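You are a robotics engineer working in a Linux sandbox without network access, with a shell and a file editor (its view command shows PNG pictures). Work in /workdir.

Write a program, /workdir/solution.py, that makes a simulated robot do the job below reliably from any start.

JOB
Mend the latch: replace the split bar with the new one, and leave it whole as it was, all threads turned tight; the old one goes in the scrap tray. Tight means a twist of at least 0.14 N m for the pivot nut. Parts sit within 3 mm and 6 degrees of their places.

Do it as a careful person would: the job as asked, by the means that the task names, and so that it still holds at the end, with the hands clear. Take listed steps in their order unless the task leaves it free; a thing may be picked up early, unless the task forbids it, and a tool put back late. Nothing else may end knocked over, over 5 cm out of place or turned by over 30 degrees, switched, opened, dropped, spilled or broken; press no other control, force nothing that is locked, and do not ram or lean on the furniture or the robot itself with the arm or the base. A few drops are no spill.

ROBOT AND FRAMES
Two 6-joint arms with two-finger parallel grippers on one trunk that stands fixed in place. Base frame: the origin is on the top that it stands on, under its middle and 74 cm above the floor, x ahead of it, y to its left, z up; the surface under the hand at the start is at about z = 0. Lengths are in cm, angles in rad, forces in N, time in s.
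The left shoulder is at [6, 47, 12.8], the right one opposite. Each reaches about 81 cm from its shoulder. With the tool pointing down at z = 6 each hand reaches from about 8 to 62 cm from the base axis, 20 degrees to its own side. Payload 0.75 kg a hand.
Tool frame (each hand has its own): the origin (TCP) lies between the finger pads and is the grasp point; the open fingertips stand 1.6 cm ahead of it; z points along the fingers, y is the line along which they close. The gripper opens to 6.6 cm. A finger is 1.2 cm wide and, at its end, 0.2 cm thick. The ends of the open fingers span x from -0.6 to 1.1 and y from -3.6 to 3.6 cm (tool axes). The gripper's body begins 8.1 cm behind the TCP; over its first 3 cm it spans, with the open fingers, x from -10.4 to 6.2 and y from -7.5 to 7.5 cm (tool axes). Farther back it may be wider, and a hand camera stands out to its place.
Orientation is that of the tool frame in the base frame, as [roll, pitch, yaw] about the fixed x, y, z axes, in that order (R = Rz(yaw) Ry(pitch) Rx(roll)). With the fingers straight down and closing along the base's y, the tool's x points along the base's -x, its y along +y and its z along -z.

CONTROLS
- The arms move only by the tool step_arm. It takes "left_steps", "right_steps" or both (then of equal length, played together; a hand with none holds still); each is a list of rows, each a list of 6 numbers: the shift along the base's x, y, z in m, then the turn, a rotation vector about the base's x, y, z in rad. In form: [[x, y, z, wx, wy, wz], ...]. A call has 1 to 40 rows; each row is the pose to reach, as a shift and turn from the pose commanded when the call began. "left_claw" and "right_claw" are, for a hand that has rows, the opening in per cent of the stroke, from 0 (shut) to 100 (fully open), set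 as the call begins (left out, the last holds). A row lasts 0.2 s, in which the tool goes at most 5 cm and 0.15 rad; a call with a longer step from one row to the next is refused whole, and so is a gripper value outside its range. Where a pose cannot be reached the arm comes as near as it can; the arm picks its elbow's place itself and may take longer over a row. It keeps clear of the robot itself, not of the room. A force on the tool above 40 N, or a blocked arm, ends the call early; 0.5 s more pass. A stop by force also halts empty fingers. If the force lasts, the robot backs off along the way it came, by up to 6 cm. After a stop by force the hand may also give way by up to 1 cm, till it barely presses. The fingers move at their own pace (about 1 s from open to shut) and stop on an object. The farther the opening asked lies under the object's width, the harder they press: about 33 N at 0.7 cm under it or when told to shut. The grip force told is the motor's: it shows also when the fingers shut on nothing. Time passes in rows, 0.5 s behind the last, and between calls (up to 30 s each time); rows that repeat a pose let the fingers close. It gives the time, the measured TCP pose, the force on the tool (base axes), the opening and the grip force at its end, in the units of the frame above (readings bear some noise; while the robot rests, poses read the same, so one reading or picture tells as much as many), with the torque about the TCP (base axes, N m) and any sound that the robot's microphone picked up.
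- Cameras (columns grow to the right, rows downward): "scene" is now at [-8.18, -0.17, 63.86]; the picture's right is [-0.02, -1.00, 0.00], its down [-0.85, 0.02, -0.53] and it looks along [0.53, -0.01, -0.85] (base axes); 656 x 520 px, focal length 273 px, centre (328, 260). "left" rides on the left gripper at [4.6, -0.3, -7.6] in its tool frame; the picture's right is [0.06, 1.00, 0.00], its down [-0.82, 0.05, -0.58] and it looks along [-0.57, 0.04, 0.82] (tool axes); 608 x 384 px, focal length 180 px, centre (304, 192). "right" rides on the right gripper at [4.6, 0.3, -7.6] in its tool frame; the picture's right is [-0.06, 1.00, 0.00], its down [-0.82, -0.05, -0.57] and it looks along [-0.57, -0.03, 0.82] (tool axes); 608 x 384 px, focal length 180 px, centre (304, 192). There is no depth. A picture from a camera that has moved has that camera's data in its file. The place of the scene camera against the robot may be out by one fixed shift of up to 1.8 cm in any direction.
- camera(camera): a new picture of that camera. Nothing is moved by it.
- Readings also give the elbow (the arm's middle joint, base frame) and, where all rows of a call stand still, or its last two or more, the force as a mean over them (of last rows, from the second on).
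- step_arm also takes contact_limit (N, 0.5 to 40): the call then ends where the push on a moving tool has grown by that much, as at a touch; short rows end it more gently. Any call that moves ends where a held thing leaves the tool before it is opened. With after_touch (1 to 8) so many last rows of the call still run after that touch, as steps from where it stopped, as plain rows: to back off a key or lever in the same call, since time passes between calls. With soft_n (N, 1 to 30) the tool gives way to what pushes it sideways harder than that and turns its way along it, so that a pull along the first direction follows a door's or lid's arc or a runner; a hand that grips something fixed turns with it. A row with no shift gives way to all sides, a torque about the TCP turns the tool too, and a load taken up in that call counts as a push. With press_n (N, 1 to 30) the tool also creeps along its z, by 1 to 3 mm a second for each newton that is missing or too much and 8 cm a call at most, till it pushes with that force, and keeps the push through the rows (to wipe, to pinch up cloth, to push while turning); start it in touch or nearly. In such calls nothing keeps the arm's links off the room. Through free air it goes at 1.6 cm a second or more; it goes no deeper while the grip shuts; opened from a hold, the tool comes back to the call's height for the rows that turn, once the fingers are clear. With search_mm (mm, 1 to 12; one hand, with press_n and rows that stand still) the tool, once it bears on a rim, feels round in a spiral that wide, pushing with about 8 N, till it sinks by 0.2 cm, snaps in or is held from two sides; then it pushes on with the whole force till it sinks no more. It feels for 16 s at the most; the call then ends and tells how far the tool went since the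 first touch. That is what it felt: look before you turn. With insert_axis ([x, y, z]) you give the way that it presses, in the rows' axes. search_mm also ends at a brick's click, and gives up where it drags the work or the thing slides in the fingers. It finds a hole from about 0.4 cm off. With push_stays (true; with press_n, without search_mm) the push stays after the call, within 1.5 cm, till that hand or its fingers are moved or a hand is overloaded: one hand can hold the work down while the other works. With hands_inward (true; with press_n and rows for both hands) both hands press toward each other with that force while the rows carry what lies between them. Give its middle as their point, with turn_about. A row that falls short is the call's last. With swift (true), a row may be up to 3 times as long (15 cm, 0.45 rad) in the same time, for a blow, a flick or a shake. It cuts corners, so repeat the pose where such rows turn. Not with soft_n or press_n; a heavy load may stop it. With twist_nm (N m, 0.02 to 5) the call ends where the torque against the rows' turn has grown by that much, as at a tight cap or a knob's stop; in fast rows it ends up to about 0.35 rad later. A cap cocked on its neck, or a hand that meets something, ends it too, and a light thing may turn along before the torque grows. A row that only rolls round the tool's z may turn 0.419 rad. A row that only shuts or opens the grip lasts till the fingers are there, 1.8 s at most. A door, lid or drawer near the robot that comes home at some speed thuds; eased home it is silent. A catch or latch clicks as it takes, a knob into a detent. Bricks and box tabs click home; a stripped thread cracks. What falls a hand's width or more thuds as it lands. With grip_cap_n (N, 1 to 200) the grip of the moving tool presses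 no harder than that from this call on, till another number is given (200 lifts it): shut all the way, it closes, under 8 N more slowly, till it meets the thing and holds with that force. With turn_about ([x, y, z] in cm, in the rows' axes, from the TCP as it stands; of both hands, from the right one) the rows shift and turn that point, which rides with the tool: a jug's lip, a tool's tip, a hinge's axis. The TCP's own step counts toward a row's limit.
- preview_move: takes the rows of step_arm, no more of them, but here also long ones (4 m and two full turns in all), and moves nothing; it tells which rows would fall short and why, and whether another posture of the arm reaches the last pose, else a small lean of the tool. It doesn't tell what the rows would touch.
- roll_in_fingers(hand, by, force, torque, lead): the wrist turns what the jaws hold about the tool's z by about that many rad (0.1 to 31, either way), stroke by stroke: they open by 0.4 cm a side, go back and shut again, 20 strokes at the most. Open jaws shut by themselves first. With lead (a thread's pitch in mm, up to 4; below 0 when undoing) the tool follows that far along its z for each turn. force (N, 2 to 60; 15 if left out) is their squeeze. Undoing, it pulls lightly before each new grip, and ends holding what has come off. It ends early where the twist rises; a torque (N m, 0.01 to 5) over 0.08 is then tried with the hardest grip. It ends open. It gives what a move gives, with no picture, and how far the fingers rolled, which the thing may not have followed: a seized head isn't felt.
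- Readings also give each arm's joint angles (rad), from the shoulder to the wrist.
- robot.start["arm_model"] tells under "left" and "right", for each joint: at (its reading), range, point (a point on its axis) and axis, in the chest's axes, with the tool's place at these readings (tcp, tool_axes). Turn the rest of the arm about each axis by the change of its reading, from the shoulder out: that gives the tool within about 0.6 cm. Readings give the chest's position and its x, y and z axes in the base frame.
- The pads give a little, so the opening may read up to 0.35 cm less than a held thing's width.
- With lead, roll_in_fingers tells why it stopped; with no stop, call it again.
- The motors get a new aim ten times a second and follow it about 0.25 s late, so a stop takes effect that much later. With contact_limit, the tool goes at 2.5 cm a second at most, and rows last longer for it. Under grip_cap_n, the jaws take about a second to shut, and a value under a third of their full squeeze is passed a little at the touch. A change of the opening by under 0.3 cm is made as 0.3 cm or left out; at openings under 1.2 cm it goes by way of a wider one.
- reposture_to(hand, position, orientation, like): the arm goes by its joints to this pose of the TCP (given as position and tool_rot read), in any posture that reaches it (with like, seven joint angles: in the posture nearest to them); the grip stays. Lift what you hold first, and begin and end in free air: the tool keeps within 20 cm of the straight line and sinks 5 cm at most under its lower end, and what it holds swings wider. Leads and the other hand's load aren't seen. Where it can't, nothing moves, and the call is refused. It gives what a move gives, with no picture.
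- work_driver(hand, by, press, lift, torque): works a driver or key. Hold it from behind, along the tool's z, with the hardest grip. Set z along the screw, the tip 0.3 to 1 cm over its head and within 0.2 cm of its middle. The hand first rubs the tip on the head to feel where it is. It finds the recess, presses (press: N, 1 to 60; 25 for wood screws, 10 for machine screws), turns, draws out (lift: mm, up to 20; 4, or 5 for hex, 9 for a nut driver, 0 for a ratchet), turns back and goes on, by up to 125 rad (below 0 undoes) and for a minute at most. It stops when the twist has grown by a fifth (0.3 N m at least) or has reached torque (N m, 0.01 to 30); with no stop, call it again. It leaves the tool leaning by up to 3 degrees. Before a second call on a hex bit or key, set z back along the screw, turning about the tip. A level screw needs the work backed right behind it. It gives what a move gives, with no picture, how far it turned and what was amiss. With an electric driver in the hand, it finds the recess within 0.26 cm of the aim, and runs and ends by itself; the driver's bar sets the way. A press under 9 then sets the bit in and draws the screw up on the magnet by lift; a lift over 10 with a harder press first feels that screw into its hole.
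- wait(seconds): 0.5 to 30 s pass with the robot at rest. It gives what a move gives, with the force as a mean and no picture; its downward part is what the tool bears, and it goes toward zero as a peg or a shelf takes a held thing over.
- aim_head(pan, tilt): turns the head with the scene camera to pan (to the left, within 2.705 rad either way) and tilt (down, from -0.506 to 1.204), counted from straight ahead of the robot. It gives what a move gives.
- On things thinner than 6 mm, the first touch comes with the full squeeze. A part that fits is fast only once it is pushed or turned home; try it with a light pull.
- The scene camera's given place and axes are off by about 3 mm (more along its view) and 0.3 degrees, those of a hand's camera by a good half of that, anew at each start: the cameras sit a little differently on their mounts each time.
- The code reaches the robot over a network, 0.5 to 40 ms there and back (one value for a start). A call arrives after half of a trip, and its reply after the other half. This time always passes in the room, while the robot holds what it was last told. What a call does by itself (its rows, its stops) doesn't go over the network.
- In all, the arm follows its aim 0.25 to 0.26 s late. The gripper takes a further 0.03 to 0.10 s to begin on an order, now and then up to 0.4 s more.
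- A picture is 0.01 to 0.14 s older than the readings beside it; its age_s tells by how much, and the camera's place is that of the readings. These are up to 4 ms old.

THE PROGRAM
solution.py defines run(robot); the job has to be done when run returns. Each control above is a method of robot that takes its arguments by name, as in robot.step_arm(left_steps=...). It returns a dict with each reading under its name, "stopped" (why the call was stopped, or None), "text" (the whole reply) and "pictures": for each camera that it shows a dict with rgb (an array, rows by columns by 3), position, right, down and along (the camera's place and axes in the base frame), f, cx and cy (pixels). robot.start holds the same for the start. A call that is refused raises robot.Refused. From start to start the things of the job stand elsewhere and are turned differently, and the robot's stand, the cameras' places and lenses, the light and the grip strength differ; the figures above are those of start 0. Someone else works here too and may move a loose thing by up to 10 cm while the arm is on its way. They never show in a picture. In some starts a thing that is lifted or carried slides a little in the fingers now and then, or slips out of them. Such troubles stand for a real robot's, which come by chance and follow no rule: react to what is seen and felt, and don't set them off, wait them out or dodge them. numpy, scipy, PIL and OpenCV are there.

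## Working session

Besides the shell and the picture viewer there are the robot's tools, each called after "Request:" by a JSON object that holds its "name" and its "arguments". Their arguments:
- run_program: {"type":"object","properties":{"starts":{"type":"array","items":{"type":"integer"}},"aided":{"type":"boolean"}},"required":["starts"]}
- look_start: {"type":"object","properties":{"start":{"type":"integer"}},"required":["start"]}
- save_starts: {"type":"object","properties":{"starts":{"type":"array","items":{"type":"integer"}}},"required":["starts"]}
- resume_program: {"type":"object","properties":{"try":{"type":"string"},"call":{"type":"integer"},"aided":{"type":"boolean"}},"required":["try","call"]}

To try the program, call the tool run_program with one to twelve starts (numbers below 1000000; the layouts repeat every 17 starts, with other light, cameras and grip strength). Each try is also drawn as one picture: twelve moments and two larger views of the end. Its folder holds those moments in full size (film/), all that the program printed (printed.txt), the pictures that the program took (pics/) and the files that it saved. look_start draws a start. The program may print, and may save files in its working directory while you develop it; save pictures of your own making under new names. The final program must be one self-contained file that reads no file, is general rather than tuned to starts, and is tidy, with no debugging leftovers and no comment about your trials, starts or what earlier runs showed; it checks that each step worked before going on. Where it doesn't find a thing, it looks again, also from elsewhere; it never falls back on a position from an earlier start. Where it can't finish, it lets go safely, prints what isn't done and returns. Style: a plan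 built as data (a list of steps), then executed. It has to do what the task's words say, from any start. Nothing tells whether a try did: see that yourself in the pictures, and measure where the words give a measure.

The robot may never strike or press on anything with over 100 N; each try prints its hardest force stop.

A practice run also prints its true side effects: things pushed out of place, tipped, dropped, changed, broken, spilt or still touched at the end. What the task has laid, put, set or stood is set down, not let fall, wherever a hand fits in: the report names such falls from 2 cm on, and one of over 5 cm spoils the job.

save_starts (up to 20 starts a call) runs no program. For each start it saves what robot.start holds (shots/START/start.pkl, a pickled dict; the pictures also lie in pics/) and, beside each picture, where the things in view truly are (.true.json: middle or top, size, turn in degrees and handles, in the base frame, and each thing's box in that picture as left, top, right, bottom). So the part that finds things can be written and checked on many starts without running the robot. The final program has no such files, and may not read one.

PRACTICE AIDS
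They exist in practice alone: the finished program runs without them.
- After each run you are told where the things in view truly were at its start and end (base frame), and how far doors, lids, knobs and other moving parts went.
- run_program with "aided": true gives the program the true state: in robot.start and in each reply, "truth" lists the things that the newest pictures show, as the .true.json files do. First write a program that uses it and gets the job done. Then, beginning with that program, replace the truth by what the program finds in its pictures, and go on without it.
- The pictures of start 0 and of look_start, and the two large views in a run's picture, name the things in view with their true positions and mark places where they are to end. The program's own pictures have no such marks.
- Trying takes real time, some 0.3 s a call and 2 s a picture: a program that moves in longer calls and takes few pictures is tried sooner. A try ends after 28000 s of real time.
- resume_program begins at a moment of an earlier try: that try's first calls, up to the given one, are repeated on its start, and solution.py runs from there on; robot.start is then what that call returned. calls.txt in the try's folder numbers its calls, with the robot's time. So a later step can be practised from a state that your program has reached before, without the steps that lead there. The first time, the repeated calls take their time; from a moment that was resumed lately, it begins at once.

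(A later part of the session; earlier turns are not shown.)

```bash
cd /workdir && cat dev/l.py dev/drops.py dev/full.py dev/s.sh; ls runs | tail -20; ls runs/035_start10
```

```text
#!/usr/bin/env python3
"""l.py RUN FROM TO [things,comma] [width]: the log between two call numbers, compactly"""
import sys, re, glob, os
run, a, b = sys.argv[1], int(sys.argv[2]), int(sys.argv[3])
only = sys.argv[4].split(',') if len(sys.argv) > 4 else None
width = int(sys.argv[5]) if len(sys.argv) > 5 else 190
d = sorted(glob.glob('/workdir/runs/' + run) or glob.glob('/workdir/runs/' + run + '*'))[0]
f = d + '/log.txt' if os.path.exists(d + '/log.txt') else d + '/printed.txt'
n = 0
for l in open(f):
    m = re.match(r'#(\d+) ', l)
    if m: n = int(m.group(1))
    if not a <= n <= b or l.startswith('==='): continue
    l = re.sub(r'\s+', ' ', l.strip()).replace('[ ', '[').replace(' ]', ']').replace(', ', ',')
    l = re.sub(r'; the commanded pose.*| change .*|\((left|right) hand\)| \[\]$', '', l)
    l = re.sub(r'(\d\.\d\d)\d{4,}', r'\1', l); l = re.sub(r"'(left|right)_claw'", 'claw', l); l = l.replace('-0. ', '0 ').replace('0. ', '0 ')
    if ' camera ' in l and only:
        l = re.sub(r' (new bar|staple|nut|split bar|tray)\[[^]]*\] y\S+ t\S+', lambda m: m.group(0) if m.group(1) in only else '', l)
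    if l.startswith('fit'):
        if only and 'board' not in only and ' board ' in l:
            if float(re.search(r'sup (\S+)', l).group(1)) > 0.78: continue
        l = '   ' + l
    elif not os.environ.get('T'): l = re.sub(r' T \[[^]]*\]', '', l)
    print(l[:width])
WHAT = ('nut', 'staple')
_carry = Handler.carry
_done = set()
def carry(self, hand, target):
    name = hand.held
    key = (name, 'new bar' in self.fitted)
    if name in WHAT and key not in _done:
        _done.add(key)
        path = self.router.route(hand, raised(target, CARRY_HEIGHT[name]))
        k = RNG.integers(0, len(path))
        hand.follow(path[:k + 1])
        print('!! test drop of', name, 'at', self.place(name)[:3, 3])
        hand.follow(path[k + 1:k + 4] or [hand.tool], opening=hand.width + 0.9)
        hand.jaws(0)
    _carry(self, hand, target)
Handler.carry = carry
def run(robot):
    global RNG
    RNG = np.random.default_rng(int(robot.start['pictures']['scene']['rgb'].sum()))
    run_plan(robot, STATE)
def run(robot):
    run_plan(robot, STATE)
#!/bin/bash
# summary of runs
for d in "$@"; do for r in runs/$d*; do echo -n "== ${r#runs/} "; f=$r/log.txt; [ -f $f ] || f=$r/printed.txt; grep -hE "^Mishap|^!!|@@@|heard|Traceback|Error|^Not done|stopped in row.*(blocked|above|40)" $f | sed -E 's/^(#[0-9]+) .*heard: ([^]]*)\]/\1 \2/; s/^@@@ step ([0-9]+) .* OK calls ([0-9]+) real ([0-9]+) s/[\1 #\2]/;s/^@@@ step ([0-9]+) .* FAILED calls ([0-9]+) real ([0-9]+) s/[\1 FAILED #\2]/; s/Mishap: the/M:/' | cut -c1-140 | tr '\n' ' '; echo; done; done
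033_start11
033_start13
033_start15
033_start3
033_start6
033_start8
034_start0
034_start10
034_start13
034_start3
034_start6
034_start8
035_start0
035_start10
035_start11
035_start13
035_start15
035_start3
035_start6
035_start8
calls.txt
film
film.png
fit_001.jpg
fit_001.pkl
fit_002.jpg
fit_002.pkl
fit_003.jpg
fit_003.pkl
fit_004.jpg
fit_004.pkl
fit_005.jpg
fit_005.pkl
fit_006.jpg
fit_006.pkl
fit_007.jpg
fit_007.pkl
fit_008.jpg
fit_008.pkl
fit_009.jpg
fit_009.pkl
fit_010.jpg
fit_010.pkl
fit_011.jpg
fit_011.pkl
fit_012.jpg
fit_012.pkl
fit_013.jpg
fit_013.pkl
fit_014.jpg
fit_014.pkl
fit_015.jpg
fit_015.pkl
fit_016.jpg
fit_016.pkl
fit_017.jpg
fit_017.pkl
fit_018.jpg
fit_018.pkl
fit_019.jpg
fit_019.pkl
fit_020.jpg
fit_020.pkl
fit_021.jpg
fit_021.pkl
fit_022.jpg
fit_022.pkl
fit_023.jpg
fit_023.pkl
fit_024.jpg
fit_024.pkl
fit_025.jpg
fit_025.pkl
fit_026.jpg
fit_026.pkl
fit_027.jpg
fit_027.pkl
fit_028.jpg
fit_028.pkl
fit_029.jpg
fit_029.pkl
fit_030.jpg
fit_030.pkl
fit_031.jpg
fit_031.pkl
fit_032.jpg
fit_032.pkl
fit_033.jpg
fit_033.pkl
fit_034.jpg
fit_034.pkl
fit_035.jpg
fit_035.pkl
fit_036.jpg
fit_036.pkl
fit_037.jpg
fit_037.pkl
fit_038.jpg
fit_038.pkl
fit_039.jpg
fit_039.pkl
fit_040.jpg
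fit_040.pkl
fit_041.jpg
fit_041.pkl
fit_042.jpg
fit_042.pkl
fit_043.jpg
fit_043.pkl
fit_044.jpg
fit_044.pkl
fit_045.jpg
fit_045.pkl
fit_046.jpg
fit_046.pkl
fit_047.jpg
fit_047.pkl
fit_048.jpg
fit_048.pkl
fit_049.jpg
fit_049.pkl
fit_050.jpg
fit_050.pkl
fit_051.jpg
fit_051.pkl
fit_052.jpg
fit_052.pkl
fit_053.jpg
fit_053.pkl
fit_054.jpg
fit_054.pkl
fit_055.jpg
fit_055.pkl
fit_056.jpg
fit_056.pkl
fit_057.jpg
fit_057.pkl
fit_058.jpg
fit_058.pkl
fit_059.jpg
fit_059.pkl
fit_060.jpg
fit_060.pkl
fit_061.jpg
fit_061.pkl
fit_062.jpg
fit_062.pkl
fit_063.jpg
fit_063.pkl
fit_064.jpg
fit_064.pkl
fit_065.jpg
fit_065.pkl
fit_066.jpg
fit_066.pkl
fit_067.jpg
fit_067.pkl
fit_068.jpg
fit_068.pkl
fit_069.jpg
fit_069.pkl
fit_070.jpg
fit_070.pkl
fit_071.jpg
fit_071.pkl
fit_072.jpg
fit_072.pkl
fit_073.jpg
fit_073.pkl
fit_074.jpg
fit_074.pkl
fit_075.jpg
fit_075.pkl
fit_076.jpg
fit_076.pkl
fit_077.jpg
fit_077.pkl
fit_078.jpg
fit_078.pkl
fit_079.jpg
fit_079.pkl
fit_080.jpg
fit_080.pkl
fit_081.jpg
fit_081.pkl
fit_082.jpg
fit_082.pkl
fit_083.jpg
fit_083.pkl
fit_084.jpg
fit_084.pkl
fit_085.jpg
fit_085.pkl
fit_086.jpg
fit_086.pkl
fit_087.jpg
fit_087.pkl
fit_088.jpg
fit_088.pkl
fit_089.jpg
fit_089.pkl
fit_090.jpg
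fit_090.pkl
fit_091.jpg
fit_091.pkl
fit_092.jpg
fit_092.pkl
fit_093.jpg
fit_093.pkl
fit_094.jpg
fit_094.pkl
fit_095.jpg
fit_095.pkl
fit_096.jpg
fit_096.pkl
fit_097.jpg
fit_097.pkl
fit_098.jpg
fit_098.pkl
fit_099.jpg
fit_099.pkl
fit_100.jpg
fit_100.pkl
fit_101.jpg
fit_101.pkl
fit_102.jpg
fit_102.pkl
fit_103.jpg
fit_103.pkl
fit_104.jpg
fit_104.pkl
fit_105.jpg
fit_105.pkl
fit_106.jpg
fit_106.pkl
fit_107.jpg
fit_107.pkl
fit_108.jpg
fit_108.pkl
fit_109.jpg
fit_109.pkl
fit_110.jpg
fit_110.pkl
fit_111.jpg
fit_111.pkl
fit_112.jpg
fit_112.pkl
fit_113.jpg
fit_113.pkl
fit_114.jpg
fit_114.pkl
fit_115.jpg
fit_115.pkl
fit_116.jpg
fit_116.pkl
fit_117.jpg
fit_117.pkl
fit_118.jpg
fit_118.pkl
fit_119.jpg
fit_119.pkl
fit_120.jpg
fit_120.pkl
fit_121.jpg
fit_121.pkl
fit_122.jpg
fit_122.pkl
fit_123.jpg
fit_123.pkl
fit_124.jpg
fit_124.pkl
fit_125.jpg
fit_125.pkl
fit_126.jpg
fit_126.pkl
fit_127.jpg
fit_127.pkl
fit_128.jpg
fit_128.pkl
fit_129.jpg
fit_129.pkl
fit_130.jpg
fit_130.pkl
fit_131.jpg
fit_131.pkl
fit_132.jpg
fit_132.pkl
fit_133.jpg
fit_133.pkl
fit_134.jpg
fit_134.pkl
fit_135.jpg
fit_135.pkl
fit_136.jpg
fit_136.pkl
fit_137.jpg
fit_137.pkl
fit_138.jpg
fit_138.pkl
fit_139.jpg
fit_139.pkl
fit_140.jpg
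fit_140.pkl
fit_141.jpg
fit_141.pkl
fit_142.jpg
fit_142.pkl
fit_143.jpg
fit_143.pkl
fit_144.jpg
fit_144.pkl
fit_145.jpg
fit_145.pkl
fit_146.jpg
fit_146.pkl
fit_147.jpg
fit_147.pkl
fit_148.jpg
fit_148.pkl
fit_149.jpg
fit_149.pkl
fit_150.jpg
fit_150.pkl
fit_151.jpg
fit_151.pkl
fit_152.jpg
fit_152.pkl
fit_153.jpg
fit_153.pkl
fit_154.jpg
fit_154.pkl
fit_155.jpg
fit_155.pkl
fit_156.jpg
fit_156.pkl
fit_157.jpg
fit_157.pkl
fit_158.jpg
fit_158.pkl
fit_159.jpg
fit_159.pkl
fit_160.jpg
fit_160.pkl
fit_161.jpg
fit_161.pkl
fit_162.jpg
fit_162.pkl
fit_163.jpg
fit_163.pkl
fit_164.jpg
fit_164.pkl
fit_165.jpg
fit_165.pkl
fit_166.jpg
fit_166.pkl
fit_167.jpg
fit_167.pkl
fit_168.jpg
fit_168.pkl
fit_169.jpg
fit_169.pkl
fit_170.jpg
fit_170.pkl
fit_171.jpg
fit_171.pkl
fit_172.jpg
fit_172.pkl
fit_173.jpg
fit_173.pkl
fit_174.jpg
fit_174.pkl
fit_175.jpg
fit_175.pkl
fit_176.jpg
fit_176.pkl
fit_177.jpg
fit_177.pkl
fit_178.jpg
fit_178.pkl
fit_179.jpg
fit_179.pkl
fit_180.jpg
fit_180.pkl
fit_181.jpg
fit_181.pkl
fit_182.jpg
fit_182.pkl
fit_183.jpg
fit_183.pkl
fit_184.jpg
fit_184.pkl
fit_185.jpg
fit_185.pkl
fit_186.jpg
fit_186.pkl
fit_187.jpg
fit_187.pkl
fit_188.jpg
fit_188.pkl
fit_189.jpg
fit_189.pkl
fit_190.jpg
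fit_190.pkl
fit_191.jpg
fit_191.pkl
fit_192.jpg
fit_192.pkl
fit_193.jpg
fit_193.pkl
fit_194.jpg
fit_194.pkl
fit_195.jpg
fit_195.pkl
fit_196.jpg
fit_196.pkl
fit_197.jpg
fit_197.pkl
fit_198.jpg
fit_198.pkl
fit_199.jpg
fit_199.pkl
fit_200.jpg
fit_200.pkl
fit_201.jpg
fit_201.pkl
fit_202.jpg
fit_202.pkl
fit_203.jpg
fit_203.pkl
fit_204.jpg
fit_204.pkl
fit_205.jpg
fit_205.pkl
fit_206.jpg
fit_206.pkl
fit_207.jpg
fit_207.pkl
fit_208.jpg
fit_208.pkl
fit_209.jpg
fit_209.pkl
fit_210.jpg
fit_210.pkl
fit_211.jpg
fit_211.pkl
fit_212.jpg
fit_212.pkl
fit_213.jpg
fit_213.pkl
fit_214.jpg
fit_214.pkl
fit_215.jpg
fit_215.pkl
fit_216.jpg
fit_216.pkl
fit_217.jpg
fit_217.pkl
fit_218.jpg
fit_218.pkl
fit_219.jpg
fit_219.pkl
fit_220.jpg
fit_220.pkl
fit_221.jpg
fit_221.pkl
fit_222.jpg
fit_222.pkl
fit_223.jpg
fit_223.pkl
fit_224.jpg
fit_224.pkl
fit_225.jpg
fit_225.pkl
fit_226.jpg
fit_226.pkl
fit_227.jpg
fit_227.pkl
fit_228.jpg
fit_228.pkl
fit_229.jpg
fit_229.pkl
fit_230.jpg
fit_230.pkl
fit_231.jpg
fit_231.pkl
fit_232.jpg
fit_232.pkl
fit_233.jpg
fit_233.pkl
fit_234.jpg
fit_234.pkl
fit_235.jpg
fit_235.pkl
fit_236.jpg
fit_236.pkl
fit_237.jpg
fit_237.pkl
fit_238.jpg
fit_238.pkl
fit_239.jpg
fit_239.pkl
fit_240.jpg
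fit_240.pkl
fit_241.jpg
fit_241.pkl
fit_242.jpg
fit_242.pkl
fit_243.jpg
fit_243.pkl
fit_244.jpg
fit_244.pkl
fit_245.jpg
fit_245.pkl
fit_246.jpg
fit_246.pkl
fit_247.jpg
fit_247.pkl
fit_248.jpg
fit_248.pkl
fit_249.jpg
fit_249.pkl
fit_250.jpg
fit_250.pkl
fit_251.jpg
fit_251.pkl
fit_252.jpg
fit_252.pkl
fit_253.jpg
fit_253.pkl
fit_254.jpg
fit_254.pkl
fit_255.jpg
fit_255.pkl
fit_256.jpg
fit_256.pkl
fit_257.jpg
fit_257.pkl
fit_258.jpg
fit_258.pkl
fit_259.jpg
fit_259.pkl
fit_260.jpg
fit_260.pkl
fit_261.jpg
fit_261.pkl
fit_262.jpg
fit_262.pkl
fit_263.jpg
fit_263.pkl
fit_264.jpg
fit_264.pkl
fit_265.jpg
fit_265.pkl
fit_266.jpg
fit_266.pkl
fit_267.jpg
fit_267.pkl
fit_268.jpg
fit_268.pkl
fit_269.jpg
fit_269.pkl
fit_270.jpg
fit_270.pkl
fit_271.jpg
fit_271.pkl
fit_272.jpg
fit_272.pkl
fit_273.jpg
fit_273.pkl
fit_274.jpg
fit_274.pkl
fit_275.jpg
fit_275.pkl
fit_276.jpg
fit_276.pkl
fit_277.jpg
fit_277.pkl
fit_278.jpg
fit_278.pkl
fit_279.jpg
fit_279.pkl
fit_280.jpg
fit_280.pkl
fit_281.jpg
fit_281.pkl
fit_282.jpg
fit_282.pkl
fit_283.jpg
fit_283.pkl
fit_284.jpg
fit_284.pkl
fit_285.jpg
fit_285.pkl
fit_286.jpg
fit_286.pkl
fit_287.jpg
fit_287.pkl
fit_288.jpg
fit_288.pkl
fit_289.jpg
fit_289.pkl
fit_290.jpg
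fit_290.pkl
fit_291.jpg
fit_291.pkl
fit_292.jpg
fit_292.pkl
fit_293.jpg
fit_293.pkl
fit_294.jpg
fit_294.pkl
fit_295.jpg
fit_295.pkl
fit_296.jpg
fit_296.pkl
fit_297.jpg
fit_297.pkl
fit_298.jpg
fit_298.pkl
fit_299.jpg
fit_299.pkl
fit_300.jpg
fit_300.pkl
fit_301.jpg
fit_301.pkl
fit_302.jpg
fit_302.pkl
fit_303.jpg
fit_303.pkl
fit_304.jpg
fit_304.pkl
fit_305.jpg
fit_305.pkl
fit_306.jpg
fit_306.pkl
fit_307.jpg
fit_307.pkl
fit_308.jpg
fit_308.pkl
fit_309.jpg
fit_309.pkl
fit_310.jpg
fit_310.pkl
fit_311.jpg
fit_311.pkl
fit_312.jpg
fit_312.pkl
fit_313.jpg
fit_313.pkl
fit_314.jpg
fit_314.pkl
fit_315.jpg
fit_315.pkl
fit_316.jpg
fit_316.pkl
fit_317.jpg
fit_317.pkl
fit_318.jpg
fit_318.pkl
fit_319.jpg
fit_319.pkl
fit_320.jpg
fit_320.pkl
fit_321.jpg
fit_321.pkl
fit_322.jpg
fit_322.pkl
fit_323.jpg
fit_323.pkl
fit_324.jpg
fit_324.pkl
fit_325.jpg
fit_325.pkl
fit_326.jpg
fit_326.pkl
fit_327.jpg
fit_327.pkl
fit_328.jpg
fit_328.pkl
fit_329.jpg
fit_329.pkl
fit_330.jpg
fit_330.pkl
fit_331.jpg
fit_331.pkl
fit_332.jpg
fit_332.pkl
fit_333.jpg
fit_333.pkl
fit_334.jpg
fit_334.pkl
fit_335.jpg
fit_335.pkl
fit_336.jpg
fit_336.pkl
fit_337.jpg
fit_337.pkl
fit_338.jpg
fit_338.pkl
fit_339.jpg
fit_339.pkl
fit_340.jpg
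fit_340.pkl
fit_341.jpg
fit_341.pkl
fit_342.jpg
fit_342.pkl
fit_343.jpg
fit_343.pkl
fit_344.jpg
fit_344.pkl
fit_345.jpg
fit_345.pkl
fit_346.jpg
fit_346.pkl
fit_347.jpg
fit_347.pkl
fit_348.jpg
fit_348.pkl
fit_349.jpg
fit_349.pkl
fit_350.jpg
fit_350.pkl
fit_351.jpg
fit_351.pkl
fit_352.jpg
fit_352.pkl
fit_353.jpg
fit_353.pkl
fit_354.jpg
fit_354.pkl
fit_355.jpg
fit_355.pkl
fit_356.jpg
fit_356.pkl
fit_357.jpg
fit_357.pkl
fit_358.jpg
fit_358.pkl
fit_359.jpg
fit_359.pkl
fit_360.jpg
fit_360.pkl
fit_361.jpg
fit_361.pkl
fit_362.jpg
fit_362.pkl
fit_363.jpg
fit_363.pkl
fit_364.jpg
fit_364.pkl
fit_365.jpg
fit_365.pkl
fit_366.jpg
fit_366.pkl
fit_367.jpg
fit_367.pkl
fit_368.jpg
fit_368.pkl
fit_369.jpg
fit_369.pkl
fit_370.jpg
fit_370.pkl
fit_371.jpg
fit_371.pkl
fit_372.jpg
fit_372.pkl
fit_373.jpg
fit_373.pkl
fit_374.jpg
fit_374.pkl
fit_375.jpg
fit_375.pkl
fit_376.jpg
fit_376.pkl
fit_377.jpg
fit_377.pkl
fit_378.jpg
fit_378.pkl
fit_379.jpg
fit_379.pkl
fit_380.jpg
fit_380.pkl
fit_381.jpg
fit_381.pkl
fit_382.jpg
fit_382.pkl
fit_383.jpg
fit_383.pkl
fit_384.jpg
fit_384.pkl
fit_385.jpg
fit_385.pkl
fit_386.jpg
fit_386.pkl
fit_387.jpg
fit_387.pkl
fit_388.jpg
fit_388.pkl
fit_389.jpg
fit_389.pkl
fit_390.jpg
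fit_390.pkl
fit_391.jpg
fit_391.pkl
fit_392.jpg
fit_392.pkl
fit_393.jpg
fit_393.pkl
fit_394.jpg
fit_394.pkl
fit_395.jpg
fit_395.pkl
fit_396.jpg
fit_396.pkl
fit_397.jpg
fit_397.pkl
fit_398.jpg
fit_398.pkl
fit_399.jpg
fit_399.pkl
fit_400.jpg
fit_400.pkl
fit_401.jpg
fit_401.pkl
fit_402.jpg
fit_402.pkl
fit_403.jpg
fit_403.pkl
fit_404.jpg
fit_404.pkl
fit_405.jpg
fit_405.pkl
fit_406.jpg
fit_406.pkl
fit_407.jpg
fit_407.pkl
fit_408.jpg
fit_408.pkl
fit_409.jpg
fit_409.pkl
fit_410.jpg
fit_410.pkl
fit_411.jpg
fit_411.pkl
fit_412.jpg
fit_412.pkl
fit_413.jpg
fit_413.pkl
fit_414.jpg
fit_414.pkl
fit_415.jpg
fit_415.pkl
fit_416.jpg
fit_416.pkl
fit_417.jpg
fit_417.pkl
fit_418.jpg
fit_418.pkl
fit_419.jpg
fit_419.pkl
fit_420.jpg
fit_420.pkl
fit_421.jpg
fit_421.pkl
fit_422.jpg
fit_422.pkl
fit_423.jpg
fit_423.pkl
fit_424.jpg
fit_424.pkl
fit_425.jpg
fit_425.pkl
fit_426.jpg
fit_426.pkl
fit_427.jpg
fit_427.pkl
fit_428.jpg
fit_428.pkl
fit_429.jpg
fit_429.pkl
fit_430.jpg
fit_430.pkl
fit_431.jpg
fit_431.pkl
fit_432.jpg
fit_432.pkl
fit_433.jpg
fit_433.pkl
fit_434.jpg
fit_434.pkl
fit_435.jpg
fit_435.pkl
fit_436.jpg
fit_436.pkl
fit_437.jpg
fit_437.pkl
fit_438.jpg
fit_438.pkl
fit_439.jpg
fit_439.pkl
fit_440.jpg
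fit_440.pkl
fit_441.jpg
fit_441.pkl
fit_442.jpg
fit_442.pkl
fit_443.jpg
fit_443.pkl
fit_444.jpg
fit_444.pkl
fit_445.jpg
fit_445.pkl
fit_446.jpg
fit_446.pkl
fit_447.jpg
fit_447.pkl
fit_448.jpg
fit_448.pkl
fit_449.jpg
fit_449.pkl
fit_450.jpg
fit_450.pkl
fit_451.jpg
fit_451.pkl
fit_452.jpg
fit_452.pkl
fit_453.jpg
fit_453.pkl
fit_454.jpg
fit_454.pkl
fit_455.jpg
fit_455.pkl
fit_456.jpg
fit_456.pkl
fit_457.jpg
fit_457.pkl
fit_458.jpg
fit_458.pkl
fit_459.jpg
fit_459.pkl
fit_460.jpg
fit_460.pkl
fit_461.jpg
fit_461.pkl
fit_462.jpg
fit_462.pkl
fit_463.jpg
fit_463.pkl
fit_464.jpg
fit_464.pkl
fit_465.jpg
fit_465.pkl
fit_466.jpg
fit_466.pkl
fit_467.jpg
fit_467.pkl
fit_468.jpg
fit_468.pkl
fit_469.jpg
fit_469.pkl
fit_470.jpg
fit_470.pkl
fit_471.jpg
fit_471.pkl
fit_472.jpg
fit_472.pkl
fit_473.jpg
fit_473.pkl
fit_474.jpg
fit_474.pkl
fit_475.jpg
fit_475.pkl
fit_476.jpg
fit_476.pkl
fit_477.jpg
fit_477.pkl
fit_478.jpg
fit_478.pkl
fit_479.jpg
fit_479.pkl
fit_480.jpg
fit_480.pkl
fit_481.jpg
fit_481.pkl
fit_482.jpg
fit_482.pkl
fit_483.jpg
fit_483.pkl
fit_484.jpg
fit_484.pkl
fit_485.jpg
fit_485.pkl
fit_486.jpg
fit_486.pkl
fit_487.jpg
fit_487.pkl
fit_488.jpg
fit_488.pkl
fit_489.jpg
fit_489.pkl
fit_490.jpg
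fit_490.pkl
fit_491.jpg
fit_491.pkl
fit_492.jpg
fit_492.pkl
fit_493.jpg
fit_493.pkl
fit_494.jpg
fit_494.pkl
fit_495.jpg
fit_495.pkl
fit_496.jpg
fit_496.pkl
fit_497.jpg
fit_497.pkl
fit_498.jpg
fit_498.pkl
fit_499.jpg
fit_499.pkl
fit_500.jpg
fit_500.pkl
fit_501.jpg
fit_501.pkl
fit_502.jpg
fit_502.pkl
fit_503.jpg
fit_503.pkl
fit_504.jpg
fit_504.pkl
fit_505.jpg
fit_505.pkl
fit_506.jpg
fit_506.pkl
fit_507.jpg
fit_507.pkl
fit_508.jpg
fit_508.pkl
fit_509.jpg
fit_509.pkl
fit_510.jpg
fit_510.pkl
fit_511.jpg
fit_511.pkl
fit_512.jpg
fit_512.pkl
fit_513.jpg
fit_513.pkl
fit_514.jpg
fit_514.pkl
fit_515.jpg
fit_515.pkl
fit_516.jpg
fit_516.pkl
fit_517.jpg
fit_517.pkl
fit_518.jpg
fit_518.pkl
fit_519.jpg
fit_519.pkl
fit_520.jpg
fit_520.pkl
fit_521.jpg
fit_521.pkl
fit_522.jpg
fit_522.pkl
fit_523.jpg
fit_523.pkl
fit_524.jpg
fit_524.pkl
fit_525.jpg
fit_525.pkl
fit_526.jpg
fit_526.pkl
fit_527.jpg
fit_527.pkl
fit_528.jpg
fit_528.pkl
fit_529.jpg
fit_529.pkl
fit_530.jpg
fit_530.pkl
fit_531.jpg
fit_531.pkl
fit_532.jpg
fit_532.pkl
fit_533.jpg
fit_533.pkl
fit_534.jpg
fit_534.pkl
fit_535.jpg
fit_535.pkl
fit_536.jpg
fit_536.pkl
fit_537.jpg
fit_537.pkl
fit_538.jpg
fit_538.pkl
fit_539.jpg
fit_539.pkl
fit_540.jpg
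fit_540.pkl
fit_541.jpg
fit_541.pkl
fit_542.jpg
fit_542.pkl
fit_543.jpg
fit_543.pkl
fit_544.jpg
fit_544.pkl
fit_545.jpg
fit_545.pkl
fit_546.jpg
fit_546.pkl
fit_547.jpg
fit_547.pkl
fit_548.jpg
fit_548.pkl
fit_549.jpg
fit_549.pkl
fit_550.jpg
fit_550.pkl
fit_551.jpg
fit_551.pkl
fit_552.jpg
fit_552.pkl
fit_553.jpg
fit_553.pkl
fit_554.jpg
fit_554.pkl
fit_555.jpg
fit_555.pkl
fit_556.jpg
fit_556.pkl
fit_557.jpg
fit_557.pkl
fit_558.jpg
fit_558.pkl
fit_559.jpg
fit_559.pkl
fit_560.jpg
fit_560.pkl
fit_561.jpg
fit_561.pkl
fit_562.jpg
fit_562.pkl
fit_563.jpg
fit_563.pkl
fit_564.jpg
fit_564.pkl
fit_565.jpg
fit_565.pkl
fit_566.jpg
fit_566.pkl
fit_567.jpg
fit_567.pkl
fit_568.jpg
fit_568.pkl
fit_569.jpg
fit_569.pkl
fit_570.jpg
fit_570.pkl
fit_571.jpg
fit_571.pkl
fit_572.jpg
fit_572.pkl
fit_573.jpg
fit_573.pkl
fit_574.jpg
fit_574.pkl
fit_575.jpg
fit_575.pkl
fit_576.jpg
fit_576.pkl
fit_577.jpg
fit_577.pkl
fit_578.jpg
fit_578.pkl
fit_579.jpg
fit_579.pkl
fit_580.jpg
fit_580.pkl
fit_581.jpg
fit_581.pkl
fit_582.jpg
fit_582.pkl
fit_583.jpg
fit_583.pkl
fit_584.jpg
fit_584.pkl
fit_585.jpg
fit_585.pkl
fit_586.jpg
fit_586.pkl
fit_587.jpg
fit_587.pkl
fit_588.jpg
fit_588.pkl
fit_589.jpg
fit_589.pkl
fit_590.jpg
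fit_590.pkl
fit_591.jpg
fit_591.pkl
fit_592.jpg
fit_592.pkl
fit_593.jpg
fit_593.pkl
fit_594.jpg
fit_594.pkl
fit_595.jpg
fit_595.pkl
fit_596.jpg
fit_596.pkl
fit_597.jpg
fit_597.pkl
fit_598.jpg
fit_598.pkl
fit_599.jpg
fit_599.pkl
fit_600.jpg
fit_600.pkl
fit_601.jpg
fit_601.pkl
fit_602.jpg
fit_602.pkl
fit_603.jpg
fit_603.pkl
fit_604.jpg
fit_604.pkl
fit_605.jpg
fit_605.pkl
fit_606.jpg
fit_606.pkl
fit_607.jpg
fit_607.pkl
fit_608.jpg
fit_608.pkl
fit_609.jpg
fit_609.pkl
fit_610.jpg
fit_610.pkl
fit_611.jpg
fit_611.pkl
fit_612.jpg
fit_612.pkl
fit_613.jpg
fit_613.pkl
fit_614.jpg
fit_614.pkl
fit_615.jpg
fit_615.pkl
fit_616.jpg
fit_616.pkl
fit_617.jpg
fit_617.pkl
fit_618.jpg
fit_618.pkl
fit_619.jpg
fit_619.pkl
fit_620.jpg
fit_620.pkl
fit_621.jpg
fit_621.pkl
fit_622.jpg
fit_622.pkl
fit_623.jpg
fit_623.pkl
fit_624.jpg
fit_624.pkl
fit_625.jpg
fit_625.pkl
fit_626.jpg
fit_626.pkl
fit_627.jpg
fit_627.pkl
fit_628.jpg
fit_628.pkl
fit_629.jpg
fit_629.pkl
fit_630.jpg
fit_630.pkl
fit_631.jpg
fit_631.pkl
fit_632.jpg
fit_632.pkl
fit_633.jpg
fit_633.pkl
fit_634.jpg
fit_634.pkl
fit_635.jpg
fit_635.pkl
fit_636.jpg
fit_636.pkl
fit_637.jpg
fit_637.pkl
fit_638.jpg
fit_638.pkl
fit_639.jpg
fit_639.pkl
fit_640.jpg
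fit_640.pkl
fit_641.jpg
fit_641.pkl
fit_642.jpg
fit_642.pkl
fit_643.jpg
fit_643.pkl
fit_644.jpg
fit_644.pkl
fit_645.jpg
fit_645.pkl
fit_646.jpg
fit_646.pkl
fit_647.jpg
fit_647.pkl
fit_648.jpg
fit_648.pkl
fit_649.jpg
fit_649.pkl
fit_650.jpg
fit_650.pkl
fit_651.jpg
fit_651.pkl
fit_652.jpg
fit_652.pkl
fit_653.jpg
fit_653.pkl
fit_654.jpg
fit_654.pkl
fit_655.jpg
fit_655.pkl
fit_656.jpg
fit_656.pkl
fit_657.jpg
fit_657.pkl
fit_658.jpg
fit_658.pkl
fit_659.jpg
fit_659.pkl
fit_660.jpg
fit_660.pkl
fit_661.jpg
fit_661.pkl
fit_662.jpg
fit_662.pkl
fit_663.jpg
fit_663.pkl
fit_664.jpg
fit_664.pkl
fit_665.jpg
fit_665.pkl
fit_666.jpg
fit_666.pkl
fit_667.jpg
fit_667.pkl
fit_668.jpg
fit_668.pkl
fit_669.jpg
fit_669.pkl
fit_670.jpg
fit_670.pkl
fit_671.jpg
fit_671.pkl
fit_672.jpg
fit_672.pkl
fit_673.jpg
fit_673.pkl
fit_674.jpg
fit_674.pkl
fit_675.jpg
fit_675.pkl
fit_676.jpg
fit_676.pkl
fit_677.jpg
fit_677.pkl
fit_678.jpg
fit_678.pkl
fit_679.jpg
fit_679.pkl
fit_680.jpg
fit_680.pkl
fit_681.jpg
fit_681.pkl
fit_682.jpg
fit_682.pkl
fit_683.jpg
fit_683.pkl
fit_684.jpg
fit_684.pkl
fit_685.jpg
fit_685.pkl
fit_686.jpg
fit_686.pkl
fit_687.jpg
fit_687.pkl
fit_688.jpg
fit_688.pkl
fit_689.jpg
fit_689.pkl
fit_690.jpg
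fit_690.pkl
fit_691.jpg
fit_691.pkl
fit_692.jpg
fit_692.pkl
fit_693.jpg
fit_693.pkl
fit_694.jpg
fit_694.pkl
fit_695.jpg
fit_695.pkl
fit_696.jpg
fit_696.pkl
fit_697.jpg
fit_697.pkl
fit_698.jpg
fit_698.pkl
fit_699.jpg
fit_699.pkl
fit_700.jpg
fit_700.pkl
fit_701.jpg
fit_701.pkl
fit_702.jpg
fit_702.pkl
fit_703.jpg
fit_703.pkl
fit_704.jpg
fit_704.pkl
fit_705.jpg
fit_705.pkl
fit_706.jpg
fit_706.pkl
fit_707.jpg
fit_707.pkl
fit_708.jpg
fit_708.pkl
fit_709.jpg
fit_709.pkl
fit_710.jpg
fit_710.pkl
fit_711.jpg
fit_711.pkl
fit_712.jpg
fit_712.pkl
fit_713.jpg
fit_713.pkl
fit_714.jpg
fit_714.pkl
fit_715.jpg
fit_715.pkl
fit_716.jpg
fit_716.pkl
fit_717.jpg
fit_717.pkl
fit_718.jpg
fit_718.pkl
fit_719.jpg
fit_719.pkl
fit_720.jpg
fit_720.pkl
fit_721.jpg
fit_721.pkl
fit_722.jpg
fit_722.pkl
fit_723.jpg
fit_723.pkl
fit_724.jpg
fit_724.pkl
fit_725.jpg
fit_725.pkl
fit_726.jpg
fit_726.pkl
fit_727.jpg
fit_727.pkl
fit_728.jpg
fit_728.pkl
fit_729.jpg
fit_729.pkl
fit_730.jpg
fit_730.pkl
fit_731.jpg
fit_731.pkl
fit_732.jpg
fit_732.pkl
fit_733.jpg
fit_733.pkl
fit_734.jpg
fit_734.pkl
fit_735.jpg
fit_735.pkl
fit_736.jpg
fit_736.pkl
fit_737.jpg
fit_737.pkl
fit_738.jpg
fit_738.pkl
fit_739.jpg
fit_739.pkl
fit_740.jpg
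fit_740.pkl
fit_741.jpg
fit_741.pkl
fit_742.jpg
fit_742.pkl
fit_743.jpg
fit_743.pkl
fit_744.jpg
fit_744.pkl
fit_745.jpg
fit_745.pkl
fit_746.jpg
fit_746.pkl
fit_747.jpg
fit_747.pkl
fit_748.jpg
fit_748.pkl
fit_749.jpg
fit_749.pkl
fit_750.jpg
fit_750.pkl
fit_751.jpg
fit_751.pkl
fit_752.jpg
fit_752.pkl
fit_753.jpg
fit_753.pkl
fit_754.jpg
fit_754.pkl
fit_755.jpg
fit_755.pkl
fit_756.jpg
fit_756.pkl
fit_757.jpg
fit_757.pkl
fit_758.jpg
fit_758.pkl
fit_759.jpg
fit_759.pkl
fit_760.jpg
fit_760.pkl
fit_761.jpg
fit_761.pkl
fit_762.jpg
fit_762.pkl
fit_763.jpg
fit_763.pkl
fit_764.jpg
fit_764.pkl
fit_765.jpg
fit_765.pkl
fit_766.jpg
fit_766.pkl
fit_767.jpg
fit_767.pkl
fit_768.jpg
fit_768.pkl
fit_769.jpg
fit_769.pkl
fit_770.jpg
fit_770.pkl
fit_771.jpg
fit_771.pkl
fit_772.jpg
fit_772.pkl
fit_773.jpg
fit_773.pkl
fit_774.jpg
fit_774.pkl
fit_775.jpg
fit_775.pkl
fit_776.jpg
fit_776.pkl
fit_777.jpg
fit_777.pkl
fit_778.jpg
fit_778.pkl
fit_779.jpg
fit_779.pkl
fit_780.jpg
fit_780.pkl
fit_781.jpg
fit_781.pkl
fit_782.jpg
fit_782.pkl
fit_783.jpg
fit_783.pkl
fit_784.jpg
fit_784.pkl
fit_785.jpg
fit_785.pkl
fit_786.jpg
fit_786.pkl
fit_787.jpg
fit_787.pkl
fit_788.jpg
fit_788.pkl
fit_789.jpg
fit_789.pkl
fit_790.jpg
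fit_790.pkl
fit_791.jpg
fit_791.pkl
fit_792.jpg
fit_792.pkl
fit_793.jpg
fit_793.pkl
fit_794.jpg
fit_794.pkl
fit_795.jpg
fit_795.pkl
fit_796.jpg
fit_796.pkl
fit_797.jpg
fit_797.pkl
fit_798.jpg
fit_798.pkl
fit_799.jpg
fit_799.pkl
fit_800.jpg
fit_800.pkl
fit_801.jpg
fit_801.pkl
fit_802.jpg
fit_802.pkl
fit_803.jpg
fit_803.pkl
fit_804.jpg
fit_804.pkl
fit_805.jpg
fit_805.pkl
fit_806.jpg
fit_806.pkl
fit_807.jpg
fit_807.pkl
fit_808.jpg
fit_808.pkl
fit_809.jpg
fit_809.pkl
fit_810.jpg
fit_810.pkl
fit_811.jpg
fit_811.pkl
fit_812.jpg
fit_812.pkl
fit_813.jpg
fit_813.pkl
fit_814.jpg
fit_814.pkl
fit_815.jpg
fit_815.pkl
fit_816.jpg
fit_816.pkl
fit_817.jpg
fit_817.pkl
fit_818.jpg
fit_818.pkl
fit_819.jpg
fit_819.pkl
fit_820.jpg
fit_820.pkl
fit_821.jpg
fit_821.pkl
fit_822.jpg
fit_822.pkl
fit_823.jpg
fit_823.pkl
fit_824.jpg
fit_824.pkl
fit_825.jpg
fit_825.pkl
fit_826.jpg
fit_826.pkl
fit_827.jpg
fit_827.pkl
fit_828.jpg
fit_828.pkl
fit_829.jpg
fit_829.pkl
fit_830.jpg
fit_830.pkl
fit_831.jpg
fit_831.pkl
fit_832.jpg
fit_832.pkl
fit_833.jpg
fit_833.pkl
fit_834.jpg
fit_834.pkl
fit_835.jpg
fit_835.pkl
fit_836.jpg
fit_836.pkl
fit_837.jpg
fit_837.pkl
fit_838.jpg
fit_838.pkl
fit_839.jpg
fit_839.pkl
fit_840.jpg
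fit_840.pkl
fit_841.jpg
fit_841.pkl
fit_842.jpg
fit_842.pkl
fit_843.jpg
fit_843.pkl
fit_844.jpg
fit_844.pkl
fit_845.jpg
fit_845.pkl
fit_846.jpg
fit_846.pkl
fit_847.jpg
fit_847.pkl
fit_848.jpg
fit_848.pkl
fit_849.jpg
fit_849.pkl
fit_850.jpg
fit_850.pkl
fit_851.jpg
fit_851.pkl
fit_852.jpg
fit_852.pkl
fit_853.jpg
fit_853.pkl
fit_854.jpg
fit_854.pkl
fit_855.jpg
fit_855.pkl
fit_856.jpg
fit_856.pkl
fit_857.jpg
fit_857.pkl
fit_858.jpg
fit_858.pkl
fit_859.jpg
fit_859.pkl
fit_860.jpg
fit_860.pkl
fit_861.jpg
fit_861.pkl
fit_862.jpg
fit_862.pkl
fit_863.jpg
fit_863.pkl
fit_864.jpg
fit_864.pkl
fit_865.jpg
fit_865.pkl
fit_866.jpg
fit_866.pkl
fit_867.jpg
fit_867.pkl
fit_868.jpg
fit_868.pkl
fit_869.jpg
fit_869.pkl
fit_870.jpg
fit_870.pkl
fit_871.jpg
fit_871.pkl
fit_872.jpg
fit_872.pkl
fit_873.jpg
fit_873.pkl
fit_874.jpg
fit_874.pkl
fit_875.jpg
fit_875.pkl
fit_876.jpg
fit_876.pkl
fit_877.jpg
fit_877.pkl
fit_878.jpg
fit_878.pkl
fit_879.jpg
fit_879.pkl
fit_880.jpg
fit_880.pkl
fit_881.jpg
fit_881.pkl
fit_882.jpg
fit_882.pkl
fit_883.jpg
fit_883.pkl
fit_884.jpg
fit_884.pkl
fit_885.jpg
fit_885.pkl
fit_886.jpg
fit_886.pkl
fit_887.jpg
fit_887.pkl
fit_888.jpg
fit_888.pkl
fit_889.jpg
fit_889.pkl
fit_890.jpg
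fit_890.pkl
fit_891.jpg
fit_891.pkl
fit_892.jpg
fit_892.pkl
fit_893.jpg
fit_893.pkl
fit_894.jpg
fit_894.pkl
fit_895.jpg
fit_895.pkl
fit_896.jpg
fit_896.pkl
fit_897.jpg
fit_897.pkl
fit_898.jpg
fit_898.pkl
fit_899.jpg
fit_899.pkl
fit_900.jpg
fit_900.pkl
fit_901.jpg
fit_901.pkl
fit_902.jpg
fit_902.pkl
fit_903.jpg
fit_903.pkl
fit_904.jpg
fit_904.pkl
fit_905.jpg
fit_905.pkl
fit_906.jpg
fit_906.pkl
fit_907.jpg
fit_907.pkl
fit_908.jpg
fit_908.pkl
fit_909.jpg
fit_909.pkl
fit_910.jpg
fit_910.pkl
fit_911.jpg
fit_911.pkl
fit_912.jpg
fit_912.pkl
fit_913.jpg
fit_913.pkl
fit_914.jpg
fit_914.pkl
log.txt
pics
printed.txt
shot_004.pkl
shot_006.pkl
shot_008.pkl
shot_011.pkl
shot_013.pkl
shot_015.pkl
shot_017.pkl
shot_019.pkl
shot_084.pkl
shot_091.pkl
shot_093.pkl
shot_097.pkl
shot_103.pkl
shot_105.pkl
shot_110.pkl
shot_113.pkl
shot_115.pkl
shot_119.pkl
shot_126.pkl
shot_129.pkl
shot_131.pkl
shot_135.pkl
shot_139.pkl
shot_141.pkl
shot_148.pkl
shot_151.pkl
shot_155.pkl
shot_158.pkl
shot_160.pkl
shot_164.pkl
shot_168.pkl
shot_170.pkl
shot_176.pkl
shot_179.pkl
shot_181.pkl
shot_185.pkl
shot_187.pkl
shot_195.pkl
shot_197.pkl
shot_199.pkl
shot_206.pkl
shot_210.pkl
shot_214.pkl
shot_216.pkl
shot_220.pkl
shot_222.pkl
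shot_229.pkl
shot_232.pkl
shot_235.pkl
shot_239.pkl
shot_241.pkl
shot_248.pkl
shot_251.pkl
shot_254.pkl
shot_257.pkl
shot_261.pkl
shot_263.pkl
shot_265.pkl
shot_267.pkl
shot_274.pkl
shot_276.pkl
shot_280.pkl
shot_283.pkl
shot_290.pkl
shot_294.pkl
shot_301.pkl
shot_303.pkl
shot_307.pkl
shot_311.pkl
shot_315.pkl
shot_317.pkl
shot_322.pkl
shot_325.pkl
shot_328.pkl
solution.py
state_008.pkl
state_110.pkl
```

```bash
cd /workdir && cat dev/harness.py; cat runs/035_start13/printed.txt | cut -c1-200 | tail -40
```

```text
# ================= development harness (not part of the final program)
import pickle as _pk, time as _time, os as _os
np.set_printoptions(precision=2, suppress=True, linewidth=200)
_log = open('log.txt', 'w', buffering=1); _print = print
def print(*a):
    _print(*a, file=_log)
    if str(a[0]).startswith(('Mishap', 'Not done', '!!')): _print('#%d' % SPY.n, *a)
NAMES = {'split bar': 'old bar', 'new bar': 'new bar', 'latch staple': 'staple', 'pivot nut': 'nut', 'scrap tray': 'tray'}
BENCH_ = [None]; _seen = {}
def watch(truth):
    b = BENCH_[0]
    for t in truth:
        name = NAMES.get(t['name'])
        if not name or b is None: continue
        held = b.holder(name) is not None; c = np.array(t['centre']); old = _seen.get(name); _seen[name] = (c, held, t['tilt'])
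        if old and not held and not old[1] and (norm(c - old[0]) > 1.6 or abs(t['tilt'] - old[2]) > 8): print('!! %s went %s -> %s tilt %s' % (name, old[0], c, t['tilt']))
class Spy:
    def __init__(s, robot, start=None, n=0):
        s._r = robot; s.start = start or robot.start; s.Refused = robot.Refused; s.n = n; s.truth = []; s.last = dict(robot.start); s.shots = 0
    def __getattr__(s, name):
        f = getattr(s._r, name)
        def call(**kw):
            rep = f(**kw); s.n += 1
            s.last.update({k: v for k, v in rep.items() if k != 'pictures'})
            if name == 'camera':
                s.truth = rep.get('truth', []); s.shots += 1; watch(s.truth)
                tr = ' '.join('%s%s y%s t%s' % (t['name'].split()[-1] if 'bar' not in t['name'] else t['name'], t['centre'], t['yaw'], t.get('tilt')) for t in s.truth if t['name'] in ('split bar', 'new bar', 'latch staple', 'pivot nut', 'scrap tray'))
                print('#%d camera %s %s' % (s.n, kw['camera'], tr))
                d = dict(s.last); d['pictures'] = rep['pictures']; d['truth'] = s.truth
                if KEEP: _pk.dump(d, open('shot_%03d.pkl' % s.n, 'wb'))
                return rep
            h = 'left' if 'left_steps' in kw or kw.get('hand') == 'left' else 'right'
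            rows = kw.get(h + '_steps')
            extra = {k: v for k, v in kw.items() if not k.endswith('_steps')}
            txt = [l for l in rep['text'].split('\n') if not l.startswith(('t:', 'left_', 'right_', 'chest', 'head ', 'left joints', 'right joints'))]
            print('#%d %s t%.0f' % (s.n, h[0] if name == 'step_arm' else name, rep.get('t', 0)), ('%dx%s' % (len(rows), np.array(rows[-1]) * (100, 100, 100, 1, 1, 1))) if rows else '', extra or '',
                  'p', rep.get(h + '_position'), 'r', rep.get(h + '_tool_rot'), 'F', rep.get(h + '_wrist_force'), 'T', rep.get(h + '_ft_torque'), 'w', rep.get(h + '_width'), [t[:330] for t in txt] or '')
            return rep
        return call
KEEP = True
SPY = None
_fit = fit
def _draw(pic, r, sc=1.5):
    im = cv2.resize(np.clip(pic.rgb[..., ::-1] - 6, 0, 255).astype('u1'), None, fx=sc, fy=sc, interpolation=cv2.INTER_CUBIC)
    if hasattr(r, 'debug'):
        o, px, dist, st, miss = r.debug
        for p, n, d, s, m in zip(px, o.normal, dist, st, miss):
            q = (p + n * (d - m) + .5) * sc - .5
            cv2.circle(im, tuple((q * 16).astype(int)), 16, (0, 255, 0) if s > .5 and abs(m) < 1 else ((0, 0, 255) if s <= .5 else (255, 0, 255)), -1, cv2.LINE_AA, 4)
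    return im
_count = [0]
def fit(picture, model, guess, pivot, spread, others=(), carried=(), **kw):
    r = _fit(picture, model, guess, pivot, spread, others, carried, **kw)
    name = [k for k, m in MODELS.items() if m is model][0]
    _count[0] += 1
    c = r.pose @ middle(name) if name != 'board' else r.pose
    print('     fit%d %s sup %.2f ext %.0f at %s yaw %.1f tilt %.1f change %s %s' % (_count[0], name, r.support, r.extent, c[:3, 3], heading(c) / DEG, tilt(c) / DEG, getattr(r, 'change', np.zeros(6))[:3], getattr(r, 'change', np.zeros(6))[3:] / DEG))
    if KEEP:
        cv2.imwrite('fit_%03d.jpg' % _count[0], _draw(picture, r))
        mn = lambda things: [([k for k, m in {**MODELS, **FINGERS}.items() if m is t][0], p) for t, p in things]
        _pk.dump((SPY.n, picture.camera, name, guess, pivot, spread, mn(others), mn(carried)), open('fit_%03d.pkl' % _count[0], 'wb'))
    return r
def save_state(b, tag):
    st = dict(start={k: v for k, v in SPY.start.items()}, last=dict(SPY.last), n=SPY.n, bench={k: v for k, v in b.__dict__.items() if k not in ('robot', 'hands', 'router')},
              hands=[{k: v for k, v in h.__dict__.items() if k != 'robot'} for h in b.hands])
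    _pk.dump(st, open('state_%03d.pkl' % SPY.n, 'wb')); print('=== state', SPY.n, tag)
def open_bench(robot, state=None):
    global SPY
    if state is None:
        SPY = Spy(robot); return Mender(SPY)
    st = _pk.loads(state)
    SPY = Spy(robot, st['start'], st['n']); SPY.last = st['last']
    b = Mender(SPY); b.__dict__.update(st['bench'])
    for h, d in zip(b.hands, st['hands']): h.__dict__.update(d)
    return b

def run_plan(robot, state=None, first=0, last=99):
    import traceback
    b = open_bench(robot, state)
    t0 = _time.time(); BENCH_[0] = b
    for number, (title, action, arguments) in list(enumerate(PLAN))[first:last]:
        ok = carry_out(b, action, arguments)
        print('@@@ step', number, title, 'OK' if ok else 'FAILED', 'calls', SPY.n, 'real %.0f s' % (_time.time() - t0))
        if not ok:
            succeeds(b, Mender.recover, True); print('Not done', title)
            return
        save_state(b, 'after step %d' % number)
    _print('ALL DONE', [h.heard for h in b.hands])
#83 !! test drop of nut at [33.16 19.06  5.73]
#85 Mishap: the nut slipped out of the left hand
#116 !! test drop of staple at [32.86  3.72  6.1 ]
#118 Mishap: the staple slipped out of the left hand
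#127 Mishap: what seemed to be the staple is the upturned staple
#136 !! staple went [27.   7.3  1.4] -> [27.   7.4  9. ] tilt 179
#138 !! staple went [27.   7.4  9. ] -> [23.7  4.5  9.3] tilt 179
#143 !! staple went [23.7  4.5  9.3] -> [23.5  4.8  1.4] tilt 180
#152 !! staple went [23.5  4.8  1.4] -> [24.   4.7 10. ] tilt 177
#154 !! staple went [24.   4.7 10. ] -> [18.3  1.8  7. ] tilt 94
#163 !! staple went [18.3  1.8  7. ] -> [18.   2.2  4.2] tilt 90
#171 !! staple went [18.   2.2  4.2] -> [18.1  2.3 11.9] tilt 90
#173 Mishap: the upended staple did not get through
#174 !! staple went [18.1  2.3 11.9] -> [14.9 -2.5  9.6] tilt 20
#176 !! staple went [14.9 -2.5  9.6] -> [15.9 -7.3 12.3] tilt 88
#183 !! staple went [15.9 -7.3 12.3] -> [15.8 -7.6  4.2] tilt 90
#192 !! staple went [15.8 -7.6  4.2] -> [15.7 -7.5 11.9] tilt 90
#194 !! staple went [15.7 -7.5 11.9] -> [17.1 -0.2  8.4] tilt 4
#203 Mishap: the right hand did not get back
#204 Mishap: the right hand did not get back
#205 Mishap: the right hand did not get back
#206 Mishap: the right hand did not get back
#207 Mishap: the right hand did not get back
#208 Mishap: the right hand did not get back
#209 Mishap: the right hand did not get back
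#210 Mishap: the right hand did not get back
#211 Mishap: the right hand did not get back
#211 Not done pull the staple off and lay it aside
```

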